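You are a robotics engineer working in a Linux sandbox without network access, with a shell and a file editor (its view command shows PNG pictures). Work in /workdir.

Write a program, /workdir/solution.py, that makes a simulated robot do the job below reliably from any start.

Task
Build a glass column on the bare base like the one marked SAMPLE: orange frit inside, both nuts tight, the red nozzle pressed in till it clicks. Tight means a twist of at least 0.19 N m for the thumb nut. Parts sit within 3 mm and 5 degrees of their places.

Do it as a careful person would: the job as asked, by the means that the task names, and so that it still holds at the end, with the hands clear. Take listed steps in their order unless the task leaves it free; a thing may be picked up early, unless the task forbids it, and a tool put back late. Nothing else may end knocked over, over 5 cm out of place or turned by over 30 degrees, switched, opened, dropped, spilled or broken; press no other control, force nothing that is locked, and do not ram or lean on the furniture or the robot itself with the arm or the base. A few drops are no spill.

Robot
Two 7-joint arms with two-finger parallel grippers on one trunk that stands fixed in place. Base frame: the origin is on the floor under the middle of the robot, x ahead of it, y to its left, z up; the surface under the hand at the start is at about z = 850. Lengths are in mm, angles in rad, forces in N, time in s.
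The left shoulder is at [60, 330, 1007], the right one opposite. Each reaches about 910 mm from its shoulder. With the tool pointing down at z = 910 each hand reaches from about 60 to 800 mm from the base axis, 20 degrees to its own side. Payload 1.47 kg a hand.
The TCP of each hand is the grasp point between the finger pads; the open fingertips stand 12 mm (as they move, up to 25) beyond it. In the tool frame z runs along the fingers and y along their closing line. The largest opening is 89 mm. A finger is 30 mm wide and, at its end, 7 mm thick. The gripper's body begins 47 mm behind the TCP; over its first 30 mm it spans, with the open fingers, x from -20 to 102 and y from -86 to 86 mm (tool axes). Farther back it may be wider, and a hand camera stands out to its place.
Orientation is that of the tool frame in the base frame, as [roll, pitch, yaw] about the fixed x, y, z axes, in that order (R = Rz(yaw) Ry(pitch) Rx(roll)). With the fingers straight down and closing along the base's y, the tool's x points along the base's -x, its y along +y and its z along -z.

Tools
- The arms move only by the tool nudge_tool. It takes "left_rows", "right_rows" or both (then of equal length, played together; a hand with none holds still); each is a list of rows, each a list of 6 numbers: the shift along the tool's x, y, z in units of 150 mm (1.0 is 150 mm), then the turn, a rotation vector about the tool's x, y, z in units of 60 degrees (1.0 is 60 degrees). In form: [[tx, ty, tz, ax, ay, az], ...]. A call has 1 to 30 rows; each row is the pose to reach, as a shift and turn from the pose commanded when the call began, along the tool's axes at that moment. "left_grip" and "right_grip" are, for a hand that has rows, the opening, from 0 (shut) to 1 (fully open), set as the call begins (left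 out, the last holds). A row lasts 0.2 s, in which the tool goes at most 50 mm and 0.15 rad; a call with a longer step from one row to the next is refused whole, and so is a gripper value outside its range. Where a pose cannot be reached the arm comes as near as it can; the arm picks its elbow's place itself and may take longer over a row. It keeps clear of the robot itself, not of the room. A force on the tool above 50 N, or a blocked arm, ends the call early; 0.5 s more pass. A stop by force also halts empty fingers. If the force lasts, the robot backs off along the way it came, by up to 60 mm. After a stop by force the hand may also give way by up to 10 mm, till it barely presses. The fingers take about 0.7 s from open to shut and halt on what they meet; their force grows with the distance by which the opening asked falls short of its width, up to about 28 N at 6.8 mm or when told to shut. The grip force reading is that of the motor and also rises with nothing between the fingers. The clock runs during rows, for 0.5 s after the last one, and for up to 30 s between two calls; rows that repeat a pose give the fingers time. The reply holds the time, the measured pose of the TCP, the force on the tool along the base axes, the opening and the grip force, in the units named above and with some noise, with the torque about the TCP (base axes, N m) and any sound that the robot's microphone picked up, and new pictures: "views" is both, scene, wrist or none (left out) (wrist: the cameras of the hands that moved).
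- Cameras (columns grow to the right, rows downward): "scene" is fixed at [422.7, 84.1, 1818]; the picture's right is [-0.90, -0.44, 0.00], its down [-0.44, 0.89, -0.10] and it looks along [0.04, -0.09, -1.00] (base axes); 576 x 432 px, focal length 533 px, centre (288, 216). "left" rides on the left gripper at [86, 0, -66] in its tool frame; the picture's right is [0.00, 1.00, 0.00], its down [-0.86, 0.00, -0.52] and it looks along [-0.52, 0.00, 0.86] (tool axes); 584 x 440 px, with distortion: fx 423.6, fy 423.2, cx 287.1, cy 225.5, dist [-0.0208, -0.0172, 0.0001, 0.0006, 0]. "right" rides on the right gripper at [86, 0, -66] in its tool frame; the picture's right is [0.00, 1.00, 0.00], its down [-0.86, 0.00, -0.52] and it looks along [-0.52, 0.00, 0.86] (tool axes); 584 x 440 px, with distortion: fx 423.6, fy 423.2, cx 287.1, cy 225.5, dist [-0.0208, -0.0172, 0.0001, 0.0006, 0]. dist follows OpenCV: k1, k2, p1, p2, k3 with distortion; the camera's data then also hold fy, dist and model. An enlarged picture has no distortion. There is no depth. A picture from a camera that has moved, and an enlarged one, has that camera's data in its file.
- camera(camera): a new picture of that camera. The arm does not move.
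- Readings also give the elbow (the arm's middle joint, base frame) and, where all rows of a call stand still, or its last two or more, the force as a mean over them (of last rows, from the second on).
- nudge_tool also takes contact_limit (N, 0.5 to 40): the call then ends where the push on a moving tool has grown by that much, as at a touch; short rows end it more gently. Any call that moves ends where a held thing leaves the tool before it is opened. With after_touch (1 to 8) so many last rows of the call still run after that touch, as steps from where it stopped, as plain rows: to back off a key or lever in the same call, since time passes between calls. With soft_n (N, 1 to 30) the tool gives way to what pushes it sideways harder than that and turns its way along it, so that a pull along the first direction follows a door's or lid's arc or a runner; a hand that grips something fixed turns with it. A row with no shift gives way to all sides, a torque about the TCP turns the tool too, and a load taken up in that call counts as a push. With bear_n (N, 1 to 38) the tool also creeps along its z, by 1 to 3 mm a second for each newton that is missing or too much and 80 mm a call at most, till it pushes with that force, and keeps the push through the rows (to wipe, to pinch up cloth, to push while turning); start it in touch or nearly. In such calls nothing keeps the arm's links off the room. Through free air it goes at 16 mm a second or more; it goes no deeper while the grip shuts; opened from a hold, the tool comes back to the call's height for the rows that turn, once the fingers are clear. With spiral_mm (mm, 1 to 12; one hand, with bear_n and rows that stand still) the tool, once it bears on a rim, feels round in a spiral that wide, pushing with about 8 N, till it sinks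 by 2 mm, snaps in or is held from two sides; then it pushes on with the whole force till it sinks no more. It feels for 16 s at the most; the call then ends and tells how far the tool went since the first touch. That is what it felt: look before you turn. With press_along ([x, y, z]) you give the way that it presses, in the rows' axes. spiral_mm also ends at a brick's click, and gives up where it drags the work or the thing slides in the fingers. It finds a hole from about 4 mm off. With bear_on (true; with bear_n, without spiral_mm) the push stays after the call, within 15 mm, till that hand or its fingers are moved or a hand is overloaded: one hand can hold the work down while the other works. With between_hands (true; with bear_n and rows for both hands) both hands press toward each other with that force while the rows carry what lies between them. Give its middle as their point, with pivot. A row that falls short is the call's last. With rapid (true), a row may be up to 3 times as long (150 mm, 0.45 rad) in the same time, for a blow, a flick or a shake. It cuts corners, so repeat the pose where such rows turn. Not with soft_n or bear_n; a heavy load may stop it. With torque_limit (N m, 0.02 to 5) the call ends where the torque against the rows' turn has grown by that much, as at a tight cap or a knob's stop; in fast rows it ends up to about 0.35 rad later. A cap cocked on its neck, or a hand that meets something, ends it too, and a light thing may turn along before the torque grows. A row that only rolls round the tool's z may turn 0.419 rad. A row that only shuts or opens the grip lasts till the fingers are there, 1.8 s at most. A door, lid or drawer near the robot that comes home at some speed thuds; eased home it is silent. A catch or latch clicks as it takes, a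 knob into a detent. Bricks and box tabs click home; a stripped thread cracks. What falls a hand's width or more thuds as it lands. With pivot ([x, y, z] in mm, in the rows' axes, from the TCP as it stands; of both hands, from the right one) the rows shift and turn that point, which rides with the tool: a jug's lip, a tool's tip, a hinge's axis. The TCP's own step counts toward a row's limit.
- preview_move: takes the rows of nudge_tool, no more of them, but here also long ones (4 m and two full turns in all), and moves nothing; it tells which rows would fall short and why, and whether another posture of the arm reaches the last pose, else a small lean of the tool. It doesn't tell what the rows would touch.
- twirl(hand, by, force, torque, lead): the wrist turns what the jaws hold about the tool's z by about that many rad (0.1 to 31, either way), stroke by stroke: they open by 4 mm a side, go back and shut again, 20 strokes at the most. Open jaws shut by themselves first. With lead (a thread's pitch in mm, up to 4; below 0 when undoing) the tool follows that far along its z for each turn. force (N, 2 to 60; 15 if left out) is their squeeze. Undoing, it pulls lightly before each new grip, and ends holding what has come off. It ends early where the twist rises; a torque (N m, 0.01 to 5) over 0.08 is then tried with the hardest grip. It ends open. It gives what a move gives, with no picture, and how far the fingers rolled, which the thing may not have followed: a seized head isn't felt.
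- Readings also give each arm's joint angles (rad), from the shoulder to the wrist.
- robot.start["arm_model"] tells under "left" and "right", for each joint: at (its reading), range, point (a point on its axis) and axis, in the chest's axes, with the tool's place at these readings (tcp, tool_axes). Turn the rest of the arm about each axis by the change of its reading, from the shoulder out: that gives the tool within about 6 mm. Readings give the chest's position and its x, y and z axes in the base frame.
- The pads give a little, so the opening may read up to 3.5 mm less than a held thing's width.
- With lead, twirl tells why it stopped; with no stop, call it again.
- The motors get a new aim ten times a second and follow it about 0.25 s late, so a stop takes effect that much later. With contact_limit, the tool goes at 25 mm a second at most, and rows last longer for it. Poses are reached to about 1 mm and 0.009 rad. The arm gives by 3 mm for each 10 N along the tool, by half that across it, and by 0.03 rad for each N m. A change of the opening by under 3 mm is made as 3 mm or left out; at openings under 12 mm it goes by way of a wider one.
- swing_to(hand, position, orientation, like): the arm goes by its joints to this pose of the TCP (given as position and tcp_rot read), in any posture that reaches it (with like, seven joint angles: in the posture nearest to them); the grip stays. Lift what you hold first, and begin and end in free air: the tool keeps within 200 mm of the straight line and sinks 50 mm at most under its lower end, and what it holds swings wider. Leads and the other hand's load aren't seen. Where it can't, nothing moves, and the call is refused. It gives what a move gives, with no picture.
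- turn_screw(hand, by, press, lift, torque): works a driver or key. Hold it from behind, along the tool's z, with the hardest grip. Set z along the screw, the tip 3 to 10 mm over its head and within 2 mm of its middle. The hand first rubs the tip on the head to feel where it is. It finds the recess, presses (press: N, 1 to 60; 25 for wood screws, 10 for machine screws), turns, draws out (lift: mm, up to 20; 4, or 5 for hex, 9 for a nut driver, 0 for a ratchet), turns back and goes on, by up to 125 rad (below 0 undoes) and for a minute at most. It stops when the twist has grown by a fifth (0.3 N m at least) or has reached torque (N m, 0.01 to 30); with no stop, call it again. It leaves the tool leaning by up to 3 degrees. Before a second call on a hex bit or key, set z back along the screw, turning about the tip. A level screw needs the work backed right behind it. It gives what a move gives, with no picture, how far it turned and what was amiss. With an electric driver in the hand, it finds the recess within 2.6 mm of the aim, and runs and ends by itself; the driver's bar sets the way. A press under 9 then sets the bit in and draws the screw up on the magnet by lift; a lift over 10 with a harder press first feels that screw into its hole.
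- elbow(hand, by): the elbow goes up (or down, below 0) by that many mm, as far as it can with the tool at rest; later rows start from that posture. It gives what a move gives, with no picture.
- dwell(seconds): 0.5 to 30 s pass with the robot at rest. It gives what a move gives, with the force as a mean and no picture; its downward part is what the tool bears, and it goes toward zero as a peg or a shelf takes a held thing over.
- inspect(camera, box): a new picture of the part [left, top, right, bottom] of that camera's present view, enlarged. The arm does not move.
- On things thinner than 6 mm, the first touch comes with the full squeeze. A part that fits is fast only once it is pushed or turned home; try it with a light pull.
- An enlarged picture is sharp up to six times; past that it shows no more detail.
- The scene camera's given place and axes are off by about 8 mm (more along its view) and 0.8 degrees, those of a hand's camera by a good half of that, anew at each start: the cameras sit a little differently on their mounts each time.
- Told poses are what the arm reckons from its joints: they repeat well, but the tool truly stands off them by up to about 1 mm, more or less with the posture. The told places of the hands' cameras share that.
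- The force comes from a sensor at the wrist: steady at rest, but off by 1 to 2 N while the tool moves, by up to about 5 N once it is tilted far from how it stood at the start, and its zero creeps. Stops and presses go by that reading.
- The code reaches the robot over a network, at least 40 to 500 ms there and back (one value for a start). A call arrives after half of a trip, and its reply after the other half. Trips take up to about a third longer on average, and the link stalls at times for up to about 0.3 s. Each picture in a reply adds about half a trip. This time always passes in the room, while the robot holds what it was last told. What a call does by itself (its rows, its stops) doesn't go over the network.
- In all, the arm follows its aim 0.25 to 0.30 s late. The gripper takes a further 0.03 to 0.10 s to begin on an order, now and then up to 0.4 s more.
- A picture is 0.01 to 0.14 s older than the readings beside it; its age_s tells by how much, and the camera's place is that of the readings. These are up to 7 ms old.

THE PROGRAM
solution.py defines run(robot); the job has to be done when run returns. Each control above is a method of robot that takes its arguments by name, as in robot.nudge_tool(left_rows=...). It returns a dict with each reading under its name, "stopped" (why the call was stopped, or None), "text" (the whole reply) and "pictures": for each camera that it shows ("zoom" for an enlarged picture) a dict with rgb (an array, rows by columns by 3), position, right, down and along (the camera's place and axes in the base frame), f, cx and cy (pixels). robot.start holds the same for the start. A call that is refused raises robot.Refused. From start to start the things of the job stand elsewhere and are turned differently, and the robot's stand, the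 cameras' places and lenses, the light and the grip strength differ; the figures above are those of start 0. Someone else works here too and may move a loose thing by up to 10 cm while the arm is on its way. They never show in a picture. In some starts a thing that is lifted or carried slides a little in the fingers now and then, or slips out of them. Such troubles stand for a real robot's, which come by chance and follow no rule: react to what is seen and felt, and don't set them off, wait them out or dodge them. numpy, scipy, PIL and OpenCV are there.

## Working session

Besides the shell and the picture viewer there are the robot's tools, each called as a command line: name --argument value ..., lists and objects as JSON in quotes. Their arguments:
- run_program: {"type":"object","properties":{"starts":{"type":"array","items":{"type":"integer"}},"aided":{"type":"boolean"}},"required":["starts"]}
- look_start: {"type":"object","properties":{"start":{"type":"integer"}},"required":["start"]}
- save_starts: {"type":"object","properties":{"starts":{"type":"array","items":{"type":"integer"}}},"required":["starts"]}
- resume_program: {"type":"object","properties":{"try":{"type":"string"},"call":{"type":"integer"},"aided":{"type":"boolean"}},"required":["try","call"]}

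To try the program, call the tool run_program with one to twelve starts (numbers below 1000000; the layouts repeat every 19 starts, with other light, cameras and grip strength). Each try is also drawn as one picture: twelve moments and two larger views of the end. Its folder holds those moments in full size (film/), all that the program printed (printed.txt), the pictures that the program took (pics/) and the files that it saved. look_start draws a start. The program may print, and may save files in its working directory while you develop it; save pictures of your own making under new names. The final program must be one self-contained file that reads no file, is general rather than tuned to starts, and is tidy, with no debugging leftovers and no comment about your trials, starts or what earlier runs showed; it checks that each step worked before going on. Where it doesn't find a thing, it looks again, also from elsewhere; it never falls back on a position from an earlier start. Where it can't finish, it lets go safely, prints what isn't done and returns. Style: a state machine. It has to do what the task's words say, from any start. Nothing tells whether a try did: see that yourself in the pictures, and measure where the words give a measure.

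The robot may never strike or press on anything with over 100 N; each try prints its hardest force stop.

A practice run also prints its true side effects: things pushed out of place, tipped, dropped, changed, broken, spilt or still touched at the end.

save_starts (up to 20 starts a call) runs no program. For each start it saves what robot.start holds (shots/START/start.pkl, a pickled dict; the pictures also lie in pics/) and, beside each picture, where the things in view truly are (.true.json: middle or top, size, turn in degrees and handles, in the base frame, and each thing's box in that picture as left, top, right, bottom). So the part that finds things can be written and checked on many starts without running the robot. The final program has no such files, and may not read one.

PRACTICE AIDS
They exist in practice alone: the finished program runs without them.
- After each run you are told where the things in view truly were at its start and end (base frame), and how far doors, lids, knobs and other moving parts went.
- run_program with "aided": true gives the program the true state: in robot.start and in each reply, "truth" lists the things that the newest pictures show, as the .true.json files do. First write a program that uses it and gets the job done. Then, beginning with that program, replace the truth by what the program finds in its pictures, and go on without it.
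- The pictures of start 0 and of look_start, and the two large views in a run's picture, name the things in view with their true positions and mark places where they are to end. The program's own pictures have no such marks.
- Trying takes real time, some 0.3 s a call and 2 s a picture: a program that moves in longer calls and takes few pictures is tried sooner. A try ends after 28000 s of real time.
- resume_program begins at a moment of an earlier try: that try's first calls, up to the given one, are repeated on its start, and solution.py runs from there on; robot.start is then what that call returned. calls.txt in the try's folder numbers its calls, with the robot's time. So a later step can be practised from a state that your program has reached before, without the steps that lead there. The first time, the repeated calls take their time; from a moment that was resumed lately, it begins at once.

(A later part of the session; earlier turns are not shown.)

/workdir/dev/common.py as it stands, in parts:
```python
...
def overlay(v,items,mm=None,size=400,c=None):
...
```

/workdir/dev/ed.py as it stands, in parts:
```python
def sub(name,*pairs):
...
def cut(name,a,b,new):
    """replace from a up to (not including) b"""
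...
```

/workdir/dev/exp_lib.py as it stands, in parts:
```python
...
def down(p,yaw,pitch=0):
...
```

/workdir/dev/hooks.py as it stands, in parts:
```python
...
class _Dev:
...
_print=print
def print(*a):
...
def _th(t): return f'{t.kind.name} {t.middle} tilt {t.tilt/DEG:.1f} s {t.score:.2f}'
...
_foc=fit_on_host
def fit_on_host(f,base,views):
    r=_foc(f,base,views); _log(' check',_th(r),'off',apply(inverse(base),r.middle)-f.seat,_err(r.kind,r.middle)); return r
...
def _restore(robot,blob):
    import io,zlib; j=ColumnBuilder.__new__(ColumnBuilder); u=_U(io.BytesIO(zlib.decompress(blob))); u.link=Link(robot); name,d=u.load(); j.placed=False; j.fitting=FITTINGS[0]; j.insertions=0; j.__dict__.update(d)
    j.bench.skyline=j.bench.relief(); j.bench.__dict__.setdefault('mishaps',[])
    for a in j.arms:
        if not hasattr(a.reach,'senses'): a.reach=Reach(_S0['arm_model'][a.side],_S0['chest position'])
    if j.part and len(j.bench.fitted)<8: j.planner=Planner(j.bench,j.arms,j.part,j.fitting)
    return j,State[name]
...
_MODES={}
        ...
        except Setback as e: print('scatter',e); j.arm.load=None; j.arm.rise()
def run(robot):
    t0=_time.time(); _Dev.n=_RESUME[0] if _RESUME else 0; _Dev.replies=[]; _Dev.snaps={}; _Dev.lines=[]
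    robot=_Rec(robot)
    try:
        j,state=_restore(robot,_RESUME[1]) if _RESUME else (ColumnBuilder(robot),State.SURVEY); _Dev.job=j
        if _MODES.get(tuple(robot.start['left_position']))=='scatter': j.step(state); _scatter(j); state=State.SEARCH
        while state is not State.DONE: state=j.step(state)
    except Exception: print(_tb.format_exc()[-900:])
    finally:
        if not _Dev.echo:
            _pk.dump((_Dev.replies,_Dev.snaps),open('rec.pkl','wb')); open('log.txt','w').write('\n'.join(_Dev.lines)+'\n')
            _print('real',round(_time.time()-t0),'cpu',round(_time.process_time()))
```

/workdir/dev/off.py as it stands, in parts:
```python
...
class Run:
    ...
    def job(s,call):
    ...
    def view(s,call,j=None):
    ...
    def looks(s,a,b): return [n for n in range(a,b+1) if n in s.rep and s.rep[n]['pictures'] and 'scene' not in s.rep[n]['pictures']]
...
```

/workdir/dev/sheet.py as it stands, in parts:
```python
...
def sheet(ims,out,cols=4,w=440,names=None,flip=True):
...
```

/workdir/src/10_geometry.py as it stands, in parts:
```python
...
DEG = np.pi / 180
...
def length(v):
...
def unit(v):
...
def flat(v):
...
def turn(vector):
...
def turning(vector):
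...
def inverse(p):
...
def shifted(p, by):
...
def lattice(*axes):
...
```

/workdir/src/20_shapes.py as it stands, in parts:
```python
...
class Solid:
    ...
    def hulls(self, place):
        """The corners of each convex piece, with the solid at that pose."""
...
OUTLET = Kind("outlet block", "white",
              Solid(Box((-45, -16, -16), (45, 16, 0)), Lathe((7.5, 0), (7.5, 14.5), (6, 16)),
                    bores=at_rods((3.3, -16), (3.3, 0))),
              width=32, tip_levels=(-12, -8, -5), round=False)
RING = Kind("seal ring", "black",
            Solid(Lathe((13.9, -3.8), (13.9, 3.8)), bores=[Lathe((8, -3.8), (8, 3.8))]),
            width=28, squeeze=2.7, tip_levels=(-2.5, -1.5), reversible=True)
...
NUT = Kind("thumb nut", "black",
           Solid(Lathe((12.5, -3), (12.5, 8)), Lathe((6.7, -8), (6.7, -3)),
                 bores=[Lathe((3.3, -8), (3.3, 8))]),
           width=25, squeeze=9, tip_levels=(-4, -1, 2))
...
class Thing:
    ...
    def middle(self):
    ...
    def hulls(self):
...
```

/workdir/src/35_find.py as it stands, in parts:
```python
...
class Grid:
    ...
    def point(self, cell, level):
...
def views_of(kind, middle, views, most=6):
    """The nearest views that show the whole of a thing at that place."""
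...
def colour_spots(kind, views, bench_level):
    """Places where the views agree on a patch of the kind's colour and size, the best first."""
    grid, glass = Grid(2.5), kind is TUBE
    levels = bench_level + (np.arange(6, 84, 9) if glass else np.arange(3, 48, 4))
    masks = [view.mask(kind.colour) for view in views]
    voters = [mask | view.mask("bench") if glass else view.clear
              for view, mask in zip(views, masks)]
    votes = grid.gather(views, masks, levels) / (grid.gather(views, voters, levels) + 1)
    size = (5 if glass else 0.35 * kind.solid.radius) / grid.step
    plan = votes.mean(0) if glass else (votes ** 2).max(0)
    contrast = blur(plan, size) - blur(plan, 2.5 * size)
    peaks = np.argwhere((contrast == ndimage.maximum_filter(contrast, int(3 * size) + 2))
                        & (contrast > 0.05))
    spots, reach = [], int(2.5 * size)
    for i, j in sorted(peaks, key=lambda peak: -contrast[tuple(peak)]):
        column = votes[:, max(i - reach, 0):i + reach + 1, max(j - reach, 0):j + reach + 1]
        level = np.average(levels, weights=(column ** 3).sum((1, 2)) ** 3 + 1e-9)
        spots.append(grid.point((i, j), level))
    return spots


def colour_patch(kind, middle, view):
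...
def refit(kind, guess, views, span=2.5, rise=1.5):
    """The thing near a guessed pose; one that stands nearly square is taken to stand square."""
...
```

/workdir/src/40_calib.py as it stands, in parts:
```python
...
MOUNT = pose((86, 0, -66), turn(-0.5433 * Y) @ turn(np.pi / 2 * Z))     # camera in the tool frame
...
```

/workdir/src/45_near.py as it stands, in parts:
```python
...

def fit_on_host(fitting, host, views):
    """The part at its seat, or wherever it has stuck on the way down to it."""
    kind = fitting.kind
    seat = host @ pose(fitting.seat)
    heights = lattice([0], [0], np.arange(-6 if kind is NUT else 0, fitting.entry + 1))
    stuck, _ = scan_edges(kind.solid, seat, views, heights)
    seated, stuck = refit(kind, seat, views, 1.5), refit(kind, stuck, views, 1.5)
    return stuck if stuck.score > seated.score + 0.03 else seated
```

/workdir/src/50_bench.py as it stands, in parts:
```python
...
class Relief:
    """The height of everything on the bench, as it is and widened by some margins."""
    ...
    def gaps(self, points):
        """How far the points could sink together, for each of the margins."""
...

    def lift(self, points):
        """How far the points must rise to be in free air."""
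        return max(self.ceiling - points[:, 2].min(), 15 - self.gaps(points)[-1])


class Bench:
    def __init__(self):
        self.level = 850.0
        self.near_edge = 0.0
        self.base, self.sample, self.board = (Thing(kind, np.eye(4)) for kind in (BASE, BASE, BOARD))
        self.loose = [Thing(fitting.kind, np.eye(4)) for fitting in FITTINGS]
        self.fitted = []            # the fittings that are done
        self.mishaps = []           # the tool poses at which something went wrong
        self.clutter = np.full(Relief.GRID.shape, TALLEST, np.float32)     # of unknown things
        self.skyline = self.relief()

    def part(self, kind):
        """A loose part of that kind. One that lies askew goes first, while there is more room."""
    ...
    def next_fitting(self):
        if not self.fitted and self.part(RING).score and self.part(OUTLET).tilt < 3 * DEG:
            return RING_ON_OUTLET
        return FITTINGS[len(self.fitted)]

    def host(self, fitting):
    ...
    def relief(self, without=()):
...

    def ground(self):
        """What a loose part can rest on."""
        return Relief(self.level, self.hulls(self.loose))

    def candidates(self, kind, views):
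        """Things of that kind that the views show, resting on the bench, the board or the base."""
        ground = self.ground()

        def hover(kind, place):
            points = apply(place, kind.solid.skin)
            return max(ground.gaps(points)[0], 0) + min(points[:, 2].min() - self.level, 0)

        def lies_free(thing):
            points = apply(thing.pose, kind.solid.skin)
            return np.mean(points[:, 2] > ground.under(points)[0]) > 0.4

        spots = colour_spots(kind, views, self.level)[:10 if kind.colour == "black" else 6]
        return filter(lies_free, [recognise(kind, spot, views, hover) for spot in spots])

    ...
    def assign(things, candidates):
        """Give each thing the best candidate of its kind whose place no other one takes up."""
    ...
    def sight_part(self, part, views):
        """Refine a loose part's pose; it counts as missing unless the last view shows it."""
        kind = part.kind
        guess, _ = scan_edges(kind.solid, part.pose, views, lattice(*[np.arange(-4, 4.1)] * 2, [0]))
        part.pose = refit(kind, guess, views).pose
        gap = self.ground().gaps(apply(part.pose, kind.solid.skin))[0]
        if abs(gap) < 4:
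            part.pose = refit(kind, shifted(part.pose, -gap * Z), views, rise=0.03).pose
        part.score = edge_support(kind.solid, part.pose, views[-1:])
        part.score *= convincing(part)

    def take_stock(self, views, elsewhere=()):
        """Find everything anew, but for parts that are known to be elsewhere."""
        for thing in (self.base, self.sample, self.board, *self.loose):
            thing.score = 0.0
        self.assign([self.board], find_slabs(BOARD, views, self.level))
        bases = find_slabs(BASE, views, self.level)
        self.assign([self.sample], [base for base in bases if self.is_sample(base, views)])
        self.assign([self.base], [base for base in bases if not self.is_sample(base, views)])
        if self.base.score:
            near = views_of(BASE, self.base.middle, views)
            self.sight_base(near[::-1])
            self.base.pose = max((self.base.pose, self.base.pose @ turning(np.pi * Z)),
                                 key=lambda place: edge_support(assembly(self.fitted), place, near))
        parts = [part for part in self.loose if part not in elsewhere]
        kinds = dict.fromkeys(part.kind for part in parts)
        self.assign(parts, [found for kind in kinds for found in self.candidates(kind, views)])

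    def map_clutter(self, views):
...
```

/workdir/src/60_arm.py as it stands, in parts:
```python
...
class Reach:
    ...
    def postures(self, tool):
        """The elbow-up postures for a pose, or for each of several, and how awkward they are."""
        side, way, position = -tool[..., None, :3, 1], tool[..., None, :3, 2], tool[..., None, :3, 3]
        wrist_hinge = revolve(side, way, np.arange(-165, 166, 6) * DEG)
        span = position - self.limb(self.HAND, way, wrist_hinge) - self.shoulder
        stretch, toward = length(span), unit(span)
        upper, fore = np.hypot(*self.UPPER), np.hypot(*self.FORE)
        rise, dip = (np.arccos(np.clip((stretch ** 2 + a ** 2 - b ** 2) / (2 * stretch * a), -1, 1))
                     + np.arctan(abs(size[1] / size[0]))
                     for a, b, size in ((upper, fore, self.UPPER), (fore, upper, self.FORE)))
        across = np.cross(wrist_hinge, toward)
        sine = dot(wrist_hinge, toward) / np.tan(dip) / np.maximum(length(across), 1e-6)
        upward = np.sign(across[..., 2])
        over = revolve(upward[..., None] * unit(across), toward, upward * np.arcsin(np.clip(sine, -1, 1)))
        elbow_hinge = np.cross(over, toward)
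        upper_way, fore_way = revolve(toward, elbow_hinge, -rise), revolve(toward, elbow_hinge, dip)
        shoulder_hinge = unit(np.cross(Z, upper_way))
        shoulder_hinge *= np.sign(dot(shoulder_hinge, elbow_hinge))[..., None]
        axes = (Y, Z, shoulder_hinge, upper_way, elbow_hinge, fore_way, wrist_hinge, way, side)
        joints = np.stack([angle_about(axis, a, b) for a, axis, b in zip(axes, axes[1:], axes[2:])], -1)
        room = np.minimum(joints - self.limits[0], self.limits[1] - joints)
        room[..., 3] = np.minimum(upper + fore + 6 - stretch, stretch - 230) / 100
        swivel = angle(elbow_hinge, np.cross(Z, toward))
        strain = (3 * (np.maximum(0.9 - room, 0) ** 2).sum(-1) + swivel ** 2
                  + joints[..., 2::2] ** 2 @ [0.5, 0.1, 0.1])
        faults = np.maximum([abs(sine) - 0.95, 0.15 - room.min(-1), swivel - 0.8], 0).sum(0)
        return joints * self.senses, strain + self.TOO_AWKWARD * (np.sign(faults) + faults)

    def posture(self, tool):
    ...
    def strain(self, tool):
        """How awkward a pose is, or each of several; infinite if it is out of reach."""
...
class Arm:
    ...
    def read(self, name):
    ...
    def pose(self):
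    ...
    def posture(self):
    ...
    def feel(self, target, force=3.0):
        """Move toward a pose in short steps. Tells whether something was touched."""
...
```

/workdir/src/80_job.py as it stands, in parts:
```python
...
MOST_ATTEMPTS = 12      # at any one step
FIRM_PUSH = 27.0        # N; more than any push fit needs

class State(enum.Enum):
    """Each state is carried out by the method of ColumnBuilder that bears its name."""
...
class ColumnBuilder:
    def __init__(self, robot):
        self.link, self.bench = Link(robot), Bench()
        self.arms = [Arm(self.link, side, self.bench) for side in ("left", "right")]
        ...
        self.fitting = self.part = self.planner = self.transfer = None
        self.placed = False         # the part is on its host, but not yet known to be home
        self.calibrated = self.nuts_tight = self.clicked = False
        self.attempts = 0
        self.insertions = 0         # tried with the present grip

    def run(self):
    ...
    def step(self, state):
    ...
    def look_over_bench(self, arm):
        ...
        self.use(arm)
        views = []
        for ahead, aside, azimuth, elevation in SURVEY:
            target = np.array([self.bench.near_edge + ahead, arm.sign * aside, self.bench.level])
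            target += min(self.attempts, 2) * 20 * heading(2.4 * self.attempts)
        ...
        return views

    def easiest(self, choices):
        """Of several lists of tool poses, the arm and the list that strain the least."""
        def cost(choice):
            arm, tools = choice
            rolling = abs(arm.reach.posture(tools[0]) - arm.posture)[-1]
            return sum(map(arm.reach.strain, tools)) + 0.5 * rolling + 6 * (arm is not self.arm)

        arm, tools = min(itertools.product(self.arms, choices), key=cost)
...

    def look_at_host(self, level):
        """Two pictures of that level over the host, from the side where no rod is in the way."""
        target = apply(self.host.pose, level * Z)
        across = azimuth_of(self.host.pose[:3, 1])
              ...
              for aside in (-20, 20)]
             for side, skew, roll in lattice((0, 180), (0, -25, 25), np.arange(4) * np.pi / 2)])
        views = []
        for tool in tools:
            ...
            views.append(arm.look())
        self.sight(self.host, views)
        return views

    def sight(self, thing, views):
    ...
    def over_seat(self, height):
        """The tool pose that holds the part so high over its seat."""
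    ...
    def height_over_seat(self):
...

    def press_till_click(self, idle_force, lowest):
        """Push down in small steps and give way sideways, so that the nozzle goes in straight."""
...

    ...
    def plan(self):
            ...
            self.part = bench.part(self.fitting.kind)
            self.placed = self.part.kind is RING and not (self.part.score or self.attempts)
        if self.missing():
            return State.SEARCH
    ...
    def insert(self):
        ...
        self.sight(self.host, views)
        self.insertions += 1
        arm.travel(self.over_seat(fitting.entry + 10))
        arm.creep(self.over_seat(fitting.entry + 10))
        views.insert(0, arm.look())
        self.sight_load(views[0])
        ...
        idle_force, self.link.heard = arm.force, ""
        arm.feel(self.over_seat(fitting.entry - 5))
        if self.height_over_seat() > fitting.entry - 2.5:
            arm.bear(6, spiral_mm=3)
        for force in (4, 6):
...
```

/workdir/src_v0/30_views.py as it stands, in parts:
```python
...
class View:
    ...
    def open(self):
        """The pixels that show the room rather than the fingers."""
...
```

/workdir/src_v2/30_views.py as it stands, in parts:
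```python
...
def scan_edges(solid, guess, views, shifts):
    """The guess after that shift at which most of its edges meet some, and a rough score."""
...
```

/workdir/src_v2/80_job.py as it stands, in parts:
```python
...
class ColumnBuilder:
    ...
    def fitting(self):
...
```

View /workdir/v/a.png

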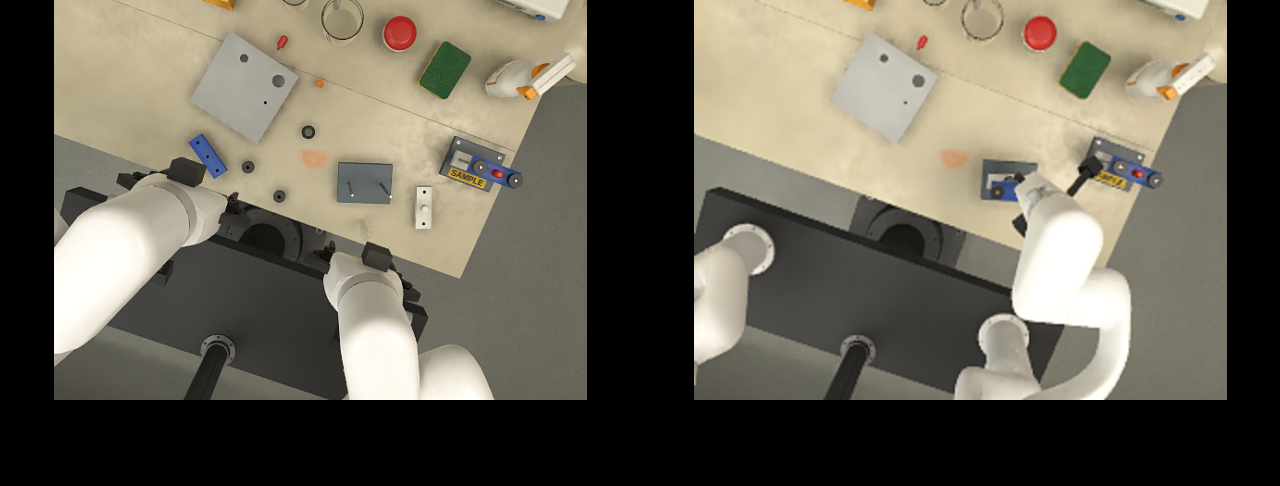

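```bash
cd /workdir; cat src/30_views.py; cat dev/ed.py dev/build.py; cat > /tmp/a.py <<'E'
exec(open('/workdir/dev/off.py').read())
R=Run('028_start6'); j=R.job(91); b=j.bench
V=[R.view(c,j) for c in R.looks(92,141)]
print(len(V))
sp=colour_spots(OUTLET,V,b.level); print(np.array(sp)[:8])
for t in b.candidates(OUTLET,V): print(_th(t))
for t in b.candidates(RING,V): print(_th(t))
c=np.array([682,-247,866.])
sheet([overlay(v,[],mm=60,size=320,c=c) for v in views_of(OUTLET,c,V)],'/workdir/v/a.png',3,320)
E
python3 /tmp/a.py
```

```text
# ---------------------------------------------------------------------------
# Pictures, and fitting shapes to them.
# ---------------------------------------------------------------------------

# Ranges of lightness, redness and blueness, see View.shades.
COLOURS = {
    "bench": ((-0.22, 0.16), (-0.022, 0.3), (-0.2, 0.045)),
    "glass": ((-0.3, 0.03), (-0.09, -0.016), (-0.05, 0.075)),
    "grey": ((-0.2, 0.16), (-0.1, -0.01), (0.075, 0.22)),
    "white": ((0.13, 2), (-0.1, 0.03), (0.03, 0.22)),
    "slate": ((-1.2, -0.25), (-0.24, -0.075), (0.1, 0.34)),
    "black": ((-4, -0.56), (-0.09, 0.09), (-0.12, 0.22)),
    "blue": ((-2, 0.1), (-2, -0.15), (0.36, 2)),
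    "red": ((-3, -0.3), (0.45, 3), (-0.25, 0.3)),
    "orange": ((-2, 0.2), (0.3, 0.95), (-3, -0.38)),
}


def blur(image, sigma):
    return cv2.GaussianBlur(np.asarray(image, np.float32), (0, 0), sigma)


def dilate(image, radius):
    disc = cv2.getStructuringElement(cv2.MORPH_ELLIPSE, (2 * radius + 1,) * 2)
    return cv2.dilate(image, disc)


def sample(image, pixels):
    return cv2.remap(image, pixels.astype(np.float32), None, cv2.INTER_LINEAR)


def fill_hull(image, pixels, value):
    outline = cv2.convexHull(np.int32(np.round(16 * np.clip(pixels, -2e4, 2e4))))
    cv2.fillConvexPoly(image, outline, float(value), shift=4)


class Camera:
    """What is learned about a camera: how it is off its told place, and its colour cast."""

    def __init__(self):
        self.correction = np.eye(4)
        self.bench_tint = np.zeros(3)


class View:
    """One picture, undistorted, with the place that it was taken from."""

    def __init__(self, picture, camera, covers=()):
        self.camera = camera
        self.covers = covers        # hulls of what is in the way: the fingers and their load
        self.lens = np.array([[picture["f"], 0, picture["cx"] - 0.5],
                              [0, picture.get("fy", picture["f"]), picture["cy"] - 0.5],
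                              [0, 0, 1]])
        self.rgb = np.ascontiguousarray(picture["rgb"], np.uint8)
        if picture.get("dist") is not None:
            self.rgb = cv2.undistort(self.rgb, self.lens, np.array(picture["dist"], float))
        axes = np.c_[picture["right"], picture["down"], picture["along"]]
        self.told = pose(picture["position"], turn(turn_vector(axes)))
        self.size = np.array(self.rgb.shape[1::-1])

    @property
    def pose(self):
        return self.told @ self.camera.correction

    def project(self, points):
        seen = apply(inverse(self.pose), points) @ self.lens.T
        return seen[..., :2] / np.maximum(seen[..., 2:], 1.0)

    def pixel_mm(self, point):
        return max(apply(inverse(self.pose), point)[2], 1.0) / self.lens[0, 0]

    def planes(self, pixels, normals):
        """For lines in the picture, the normals of their planes through the camera."""
        return unit(np.c_[normals, -(normals * pixels).sum(1)] @ self.lens)

    def silhouette(self, hulls, margin):
        image = np.zeros(self.rgb.shape[:2], np.uint8)
        for corners in hulls:
            if apply(inverse(self.pose), corners)[:, 2].min() > 5:
                fill_hull(image, self.project(corners), 1)
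        return dilate(image, margin) > 0

    def clear(self):
        """The pixels that show the room rather than the hand."""
        return np.pad(~self.silhouette(self.covers, 7)[3:-3, 3:-3], 3)

    def uncovered(self):
        """The same view, for looking at what is in the hand."""
        view = copy.copy(self)
        view.clear = np.pad(np.ones_like(self.clear)[3:-3, 3:-3], 3)
        return view

    def shows(self, pixels):
        columns, rows = np.moveaxis(np.clip(pixels, 0, self.size - 1).astype(int), -1, 0)
        return self.clear[rows, columns]

    def slopes(self):
        """The colour gradients along columns and rows, in units of the picture's grain."""
        smooth = blur(self.rgb, 0.7)
        across, down = cv2.Scharr(smooth, -1, 1, 0), cv2.Scharr(smooth, -1, 0, 1)
        grain = np.float32(max(np.median(length(across[::3, ::3])), 8.0))
        return across / grain, down / grain

    def contrast(self, pixels, across):
        """For rows of pixels, the slope across their edges, and how clearly it is an edge's."""
        dx, dy = (sample(slope, pixels) for slope in self.slopes)
        cos, sin = across.T[..., None, None].astype(np.float32)
        strength = length(dx * cos + dy * sin)
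        return strength, np.maximum(strength - 2 * length(dy * cos - dx * sin) - 0.5, 0)

    def shades(self):
        """Lightness, redness and blueness against the bench nearby, as logarithms."""
        colour = np.log(blur(self.rgb, 0.8) + 8) - self.camera.bench_tint.astype(np.float32)
        light = colour.mean(-1, keepdims=True)
        bench = length(colour - light)[..., None] < 0.035
        level = np.percentile(light[bench] if bench.mean() > 0.03 else light, 70)
        bench = (bench & (abs(light - level) < 0.35)).astype(np.float32)
        coarse = cv2.resize(np.dstack([bench * (colour - level), bench]), None, fx=0.125, fy=0.125,
                            interpolation=cv2.INTER_AREA)
        coarse = blur(coarse, 3.5) + 0.05 * blur(coarse, 12)
        colour -= level + cv2.resize(coarse[..., :3] / (coarse[..., 3:] + 1e-3), tuple(self.size))
        red, green, blue = np.moveaxis(colour, -1, 0)
        return np.dstack([green, red - green, blue - green])

    def mask(self, colour):
        low, high = np.array(COLOURS[colour], float).T
        return (cv2.inRange(self.shades, low, high) > 0) & self.clear


@dataclasses.dataclass
class Match:
    """Points of a shape, each paired with the plane of sight in which it was seen."""
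    view: View
    points: np.ndarray
    planes: np.ndarray
    weights: np.ndarray

    def terms(self, place, slack):
        """Misses in mm, their weights, and their derivatives by the thing's and camera's pose."""
        camera = self.view.pose
        world = apply(place, self.points)
        local = apply(inverse(camera), world)
        planes = self.planes @ camera[:3, :3].T
        miss = (self.planes * local).sum(1)
        pixel = self.view.pixel_mm(place[:3, 3])
        weights = self.weights / (1 + (miss / max(slack, 0.5 * pixel)) ** 2) ** 2
        return (miss, weights / (0.03 + 0.1 * pixel) ** 2,
                np.c_[planes, np.cross(world - place[:3, 3], planes)],
                -np.c_[self.planes, np.cross(local, self.planes)])


def visible_edges(solid, place, view):
    return solid.edges(apply(inverse(place), view.pose[:3, 3]))


def project_edges(view, points, directions, place):
    """The pixels of edge points, and the directions across their edges in the picture."""
    pixels = view.project(apply(place, points))
    along = unit(view.project(apply(place, points + 0.1 * directions)) - pixels)
    return pixels, along[:, ::-1] * [1, -1]


def match_edges(view, points, directions, place, span):
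    """Pair edge points with the nearest clear edge in the picture, up to span mm across."""
    pixels, across = project_edges(view, points, directions, place)
    span = min(max(span / view.pixel_mm(place[:3, 3]), 1.2), 100)
    offsets = np.arange(-int(span) - 2, int(span) + 3)
    strength, clarity = view.contrast(pixels[:, None] + offsets[:, None] * across[:, None], across)
    before, here, after = strength[:, :-2], strength[:, 1:-1], strength[:, 2:]
    found = offsets[1:-1] + 0.5 * (after - before) / np.maximum(2 * here - before - after, 1e-6)
    clarity = clarity[:, 1:-1] * (here >= np.maximum(before, after))
    nearness = np.exp(-np.minimum((found / span) ** 2, 50))
    best = np.arange(len(points)), np.argmax(nearness * clarity / (clarity + 8), axis=1)
    weights = (nearness * clarity / (clarity + 1))[best] * view.shows(pixels)
    seen = pixels + np.clip(found[best], -2 * span, 2 * span)[:, None] * across
    return Match(view, points, view.planes(seen, across), weights / len(points))


def leeway(across, height, tilt, spin):
    """How firmly a fit is held to its first guess: the inverse variances of a pose."""
    return np.diag(1 / np.array([across, across, height, tilt, tilt, spin]) ** 2)


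def improve(place, matches, slack, guess, firmness):
    """One robust least-squares step toward the matches."""
    normal, pull = firmness.copy(), firmness @ step_between(guess, place)
    for match in matches:
        miss, weights, slope, _ = match.terms(place, slack)
        normal += slope.T * weights @ slope
        pull += slope.T @ (weights * miss)
    return nudged(place, -np.linalg.solve(normal, pull))


def edge_support(solid, place, views):
    """The share of the shape's edges that the pictures show."""
    found = shown = 0.0
    for view in views:
        points, directions = visible_edges(solid, place, view)
        found += match_edges(view, points, directions, place, 0.6).weights.sum()
        shown += view.shows(view.project(apply(place, points))).mean()
    return found / max(shown, 0.3)


def fit_edges(solid, guess, views, firmness, span=2.5):
    """The pose near the guess that lays the shape's edges on the pictures', and its support."""
    place = guess
    for stage in np.geomspace(span, 0.5, 3):
        edges = [visible_edges(solid, place, view) for view in views]
        for _ in range(3):
            matches = [match_edges(view, *edge, place, stage) for view, edge in zip(views, edges)]
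            for _ in range(2):
                place = improve(place, matches, 0.7 * stage, guess, firmness)
    return place, edge_support(solid, place, views)


def scan_edges(solid, guess, views, shifts):
    """The guess after that shift at which most of its edges meet some, and a rough score."""
    scores = np.zeros(len(shifts))
    for view in views:
        points, directions = visible_edges(solid, guess, view)
        across = project_edges(view, points, directions, guess)[1]
        pixels = view.project(apply(guess, points)[:, None] + shifts)
        clarity = view.contrast(pixels, across)[1] * view.shows(pixels)
        scores += (clarity / (clarity + 2)).mean(0) / len(views)
    return shifted(guess, shifts[scores.argmax()]), scores.max()
def sub(name,*pairs):
    import glob
    p=glob.glob(f'/workdir/src/{name}*')[0] if name[0].isdigit() else name; s=open(p).read()
    for a,b in zip(pairs[::2],pairs[1::2]):
        assert s.count(a)==1,(s.count(a),a)
        s=s.replace(a,b)
    open(p,'w').write(s)
def cut(name,a,b,new):
    """replace from a up to (not including) b"""
    import glob
    p=glob.glob(f'/workdir/src/{name}*')[0] if name[0].isdigit() else name; s=open(p).read()
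    assert s.count(a)==1,(s.count(a),a)
    i=s.index(a); j=s.index(b,i+1) if b else len(s)
    open(p,'w').write(s[:i]+new+s[j:])
"""build.py [final | RUN CALL | mode=n,n ... cap=N]"""
import glob,sys,pickle
s=''.join(open(f).read() for f in sorted(glob.glob('/workdir/src/*.py')))
A=[a for a in sys.argv[1:] if '=' not in a]
if A!=['final']:
    s+=open('/workdir/dev/hooks.py').read()
    if A:
        sn=pickle.load(open(f'/workdir/runs/{A[0]}/rec.pkl','rb'))[1]; s+=f'_RESUME=({A[1]},{sn[int(A[1])]!r})\n'
    for k,v in (a.split('=') for a in sys.argv[1:] if '=' in a):
        if k=='cap': s+=f'_CAP={v}\n'
        else:
            for n in v.split(','): s+=f"_MODES[{tuple(pickle.load(open(f'/workdir/shots/{n}/start.pkl','rb'))['left_position'])}]={k!r}\n"
open('/workdir/solution.py','w').write(s); compile(s,'s','exec')
16
[[ 753.8  468.8  874.3]
 [ 671.2 -218.8  868.8]
 [ 691.2 -276.2  868. ]
 [ 846.2 -378.8  886.2]]
outlet block [742.  461.9 895.6] tilt 90.0 s 0.08
outlet block [ 673.1 -219.   895.4] tilt 90.0 s 0.06
outlet block [ 691.7 -245.8  866.2] tilt 0.0 s 0.08
outlet block [ 825.9 -365.6  866.1] tilt 90.0 s 0.12
seal ring [694.5   0.1 863.3] tilt 45.9 s 0.26
seal ring [709.3 215.9 857.7] tilt 13.6 s 0.30
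seal ring [ 681.9 -248.1  859.5] tilt 20.7 s 0.18
seal ring [792.1 442.3 854.5] tilt 0.0 s 0.08
seal ring [397.9 171.9 854.8] tilt 0.0 s 0.08
seal ring [650.   61.8 870.6] tilt 0.0 s 0.20
seal ring [ 911.2 -471.2  856.8] tilt 0.0 s 0.00
seal ring [639.5  29.2 865.2] tilt 90.0 s 0.14
```

View /workdir/v/a.png

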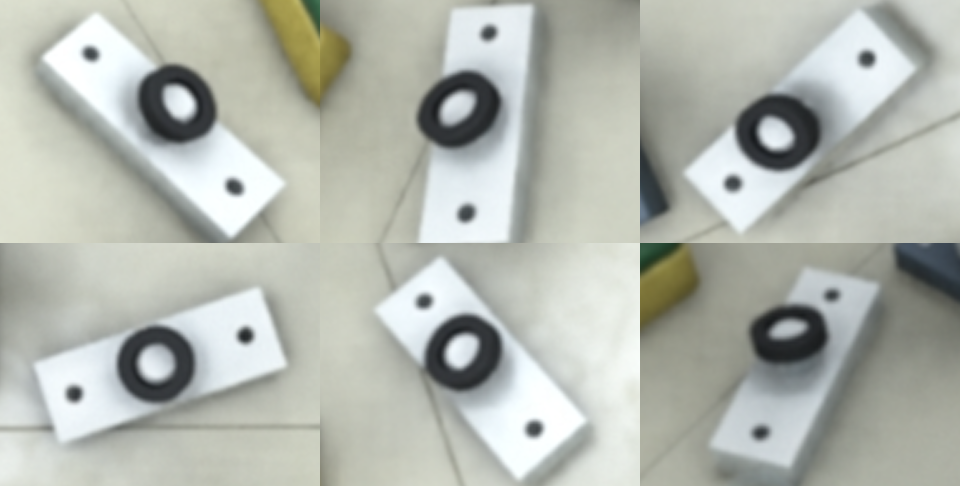

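```bash
cd /workdir; rm -rf src_v3; cp -r src src_v3; cat > /tmp/e.py <<'E'
import sys; sys.path.insert(0,'/workdir/dev')
from ed import *
sub('35','''        spots.append(grid.point((i, j), level))
    return spots
''','''        spots.append(grid.point((i, j), level))
    halves = [] if kind.round else itertools.combinations(spots[:4], 2)     # a block may be half hidden
    return [(a + b) / 2 for a, b in halves if length(a - b) < 1.5 * kind.solid.radius] + spots
''')
sub('60','''        faults = np.maximum([abs(sine) - 0.95, 0.15 - room.min(-1), swivel - 0.8], 0).sum(0)
''','''        from_other_arm = length(flat(span) + 2 * self.shoulder * Y)
        faults = np.maximum([abs(sine) - 0.95, 0.15 - room.min(-1), swivel - 0.8,
                             1 - from_other_arm / 230], 0).sum(0)
''')
cut('45','def fit_on_host',None,'''def fit_on_host(fitting, host, views):
    """The part at its seat, or wherever it has stuck on the way down to it."""
    kind = fitting.kind
    seat = host @ pose(fitting.seat)
    heights = lattice([0], [0], np.arange(-6 if kind is NUT else 0, fitting.entry + 1))
    guesses = [scan_edges(kind.solid, seat, views, heights)]
    if kind is RING:        # it can hang askew on the top of the spigot
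        perches = [seat @ turning(azimuth * DEG * Z) @ pose((tilt / 12, 0, 11), turn(tilt * DEG * Y))
                   for azimuth, tilt in lattice(range(0, 360, 20), (20, 34))]
        scans = [scan_edges(kind.solid, perch, views, lattice(*[(-1, 0, 1)] * 3)) for perch in perches]
        guesses += sorted(scans, key=lambda scan: -scan[1])[:3]
    seated = refit(kind, seat, views, 1.5)
    stuck = max((refit(kind, guess, views, 1.5) for guess, _ in guesses), key=lambda thing: thing.score)
    return stuck if stuck.score > seated.score + 0.03 else seated
''')
sub('50','''        self.mishaps = []   ''','''        self.ring_on_outlet = False
        self.mishaps = []   ''',
'''        if not self.fitted and self.part(RING).score and self.part(OUTLET).tilt < 3 * DEG:''',
'''        if not (self.fitted or self.ring_on_outlet) and self.part(OUTLET).tilt < 3 * DEG:''',
'''    def ground(self):
        """What a loose part can rest on."""
        return Relief(self.level, self.hulls(self.loose))

''','',
'''        """Things of that kind that the views show, resting on the bench, the board or the base."""
        ground = self.ground()
''','''        """Things of that kind that the views show, resting on what has been found so far."""
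        ground = Relief(self.level, self.hulls())
''',
'''gap = self.ground().gaps(''','''gap = Relief(self.level, self.hulls(self.loose)).gaps(''',
'''        kinds = dict.fromkeys(part.kind for part in parts)
        self.assign(parts, [found for kind in kinds for found in self.candidates(kind, views)])
''','''        for round_ones in (False, True):
            kinds = dict.fromkeys(part.kind for part in parts if part.kind.round == round_ones)
            self.assign(parts, [found for kind in kinds for found in self.candidates(kind, views)])
''',
'''    def lift(self, points):''','''    def hides(self, target, eye):
        """Whether something known stands between the eye and the place round the target."""
        rays = np.linspace(target + lattice(*[(-12, 0, 12)] * 2, [15]), eye, 60)
        return self.gaps(rays.reshape(-1, 3))[0] < 0

    def lift(self, points):''')
sub('80','''    def easiest(self, choices):
        """Of several lists of tool poses, the arm and the list that strain the least."""
        def cost(choice):
            arm, tools = choice
            rolling = abs(arm.reach.posture(tools[0]) - arm.posture)[-1]
            return sum(map(arm.reach.strain, tools)) + 0.5 * rolling + 6 * (arm is not self.arm)
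''','''    def easiest(self, choices, drawback=lambda tool: 0):
        """Of several lists of tool poses, the arm and the list that strain the least."""
        def cost(choice):
            arm, tools = choice
            rolling = abs(arm.reach.posture(tools[0]) - arm.posture)[-1]
            return (sum(arm.reach.strain(tool) + drawback(tool) for tool in tools)
                    + 0.5 * rolling + 6 * (arm is not self.arm))
''',
'''        """Two pictures of that level over the host, from the side where no rod is in the way."""
''','''        """Two pictures of that level over the host, from a side where nothing is in the way."""
        others = self.bench.relief(without=[self.host, self.part])
''',
'''np.arange(4) * np.pi / 2)])
''','''np.arange(4) * np.pi / 2)],
            lambda tool: 15 * others.hides(target, (tool @ MOUNT)[:3, 3]))
''',
'''            self.placed = self.part.kind is RING and not (self.part.score or self.attempts)
''','''            self.placed = self.part.kind is RING and bench.ring_on_outlet
''',
'''        views = []
        for side in (-1, 1):
''','''        self.insertions += 1
        views = []
        for side in (-1, 1):
''','''        self.sight(self.host, views)
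        self.insertions += 1
''','''        self.sight(self.host, views)
''',
'''        arm.feel(self.over_seat(fitting.entry - 5))
        if self.height_over_seat() > fitting.entry - 2.5:
''','''        if fitting.kind is RING:
            self.hook_ring()
        else:
            arm.feel(self.over_seat(fitting.entry - 5))
        if self.height_over_seat() > fitting.entry - 2.5:
''',
'''    def press_till_click(''','''    def hook_ring(self):
        """Sweep the ring across the spigot on the way down. Held lightly, it tips on the rim."""
        across = unit(np.cross(self.arm.pose[:3, 1], Z))
        for aside, depth in HOOK:
            target = shifted(self.over_seat(self.fitting.entry - depth), aside * across)
            if self.arm.feel(target, 6):
                self.arm.feel(target, 6)

    def press_till_click(''',
'''FIRM_PUSH = ''','''HOOK = ((2.5, -2), (2.5, 2.5), (-2.5, 4), (0, 7))
FIRM_PUSH = ''',
'''        self.placed = False
        if not (in_line and home):
''','''        self.placed = False
        if part.kind is RING:
            bench.ring_on_outlet = in_line and home
        if not (in_line and home):
''')
sub('/workdir/dev/hooks.py','''def run(robot):
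''','''def _ringtest(j,state):
    global HOOK
    rng=np.random.default_rng(int(j.link.reply['left_position'][0]*10)); os_=ColumnBuilder.over_seat; D=np.zeros(2); H0=HOOK
    def over(self,h):
        T=os_(self,h); return shifted(T,D[0]*unit(np.cross(T[:3,1],Z))+D[1]*T[:3,1])
    ColumnBuilder.over_seat=over
    S={'hook':H0,'zig':((0,-1),(2.5,0.5),(-2.5,1.5),(2.5,2.5),(-2.5,3.5),(1.5,5),(0,7))}
    state=j.step(state)
    for k in range(99):
        name=list(S)[k%2]; HOOK=S[name]
        if k%2==0: D[:]=rng.choice([-2.2,-1.2,1.2,2.2]),rng.choice([-.6,0,.6])
        j.attempts=0; j.bench.mishaps=[]; seen=[]
        global fit_on_host
        f0=fit_on_host
        def f(*a): seen.append(f0(*a)); return seen[-1]
        fit_on_host=f
        while not seen and state is not State.DONE: state=j.step(state)
        fit_on_host=f0
        if state is State.DONE: return
        t={x['name']:x for x in _Dev.truth}; _print(_Dev.n,name,D,'z',t['seal ring']['centre'][2],'tilt',t['seal ring'].get('tilt'),'seen',round(seen[0].middle[2]),round(seen[0].tilt/DEG),round(seen[0].score,2))
        j.bench.ring_on_outlet=False; j.part.score=seen[0].score
def run(robot):
''','''        while state is not State.DONE: state=j.step(state)
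    except''','''        if _MODES.get(tuple(robot.start['left_position']))=='ring': _ringtest(j,state); state=State.DONE
        while state is not State.DONE: state=j.step(state)
    except''',"j.bench.__dict__.setdefault('mishaps',[])","j.bench.__dict__.setdefault('mishaps',[]); j.bench.__dict__.setdefault('ring_on_outlet',False)")
E
python3 /tmp/e.py; cat > /tmp/a.py <<'E'
exec(open('/workdir/dev/off.py').read())
_Dev.echo=True
R=Run('028_start6'); j=R.job(91); b=j.bench
V=[R.view(c,j) for c in R.looks(92,141)]
b.take_stock(V); print([_th(t) for t in b.loose])
R=Run('028_start1'); j=R.job(86); b=j.bench
V=[R.view(c,j) for c in (89,91)]; _Dev.truth=R.rep[91]['truth']; b.sight_part(j.host,V); t=time.time(); fit_on_host(j.fitting,j.host.pose,V); print(time.time()-t)
R=Run('028_start7'); j=R.job(87); b=j.bench
V=[R.view(c,j) for c in (91,94)]; _Dev.truth=R.rep[94]['truth']; b.sight_part(j.host,V); fit_on_host(j.fitting,j.host.pose,V)
R=Run('028_start12'); j=R.job(496); t=time.time(); j.step(State.PLAN); print(time.time()-t); T=j.transfer.goal@inverse(j.transfer.load.pose); print(T,j.transfer.arm.reach.strain(T))
E
python3 /tmp/a.py
```

```text
  0     0  base 6 base [497.1 -93.8 856.7] tilt 0.1 s 0.64 yaw 17.0 
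['outlet block [ 682.2 -246.7  866.6] tilt 0.0 s 0.42', 'seal ring [ 683.  -247.4  877. ] tilt 0.2 s 0.00', 'glass tube [ 609.  -167.1  893.2] tilt 0.0 s 0.37', 'frit [487.1 107.3 859.3] tilt 0.0 s 0.64', 'inlet block [636.4 -21.4 862.7] tilt 0.0 s 0.54', 'thumb nut [708.8 215.5 858.6] tilt 0.0 s 0.77', 'thumb nut [694.7   0.3 859.9] tilt 0.0 s 0.77', 'nozzle [482.3 160.3 866.7] tilt 0.0 s 0.74']
  0     0  part outlet block [ 477.8 -354.   866.1] tilt 0.0 s 0.53 raw 0.53 err [ 1.8 -1.   0.1] ttilt 0
  0     0  check seal ring [ 481.  -355.1  881.8] tilt 33.5 s 0.80 off [ 1.4 -3.1 11.7] err [ 2.  -1.1  0.8] ttilt 34
0.15760278701782227
  0     0  part outlet block [ 446.7 -354.5  865.4] tilt 0.0 s 0.54 raw 0.54 err [-0.3  0.5 -0.6] ttilt 0
  0     0  check seal ring [ 446.1 -354.6  869.4] tilt 0.0 s 0.62 off [-0.3  0.6 -0. ] err [-0.9  0.4 -0.6] ttilt 0
  0     0 PLAN 7
  0     0  plan left nozzle direct pitch 90 [-12.   0.  20.]
1.7338573932647705
[[   0.     0.     1.   423.3]
 [  -0.    -1.     0.  -182.6]
 [   1.    -0.    -0.  1007.5]
 [   0.     0.     0.     1. ]] 4.039207275793423
```

```bash
cd /workdir; nproc; python3 dev/build.py ring=1,3,4,6,7,9 cap=850
```

```text
2
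```

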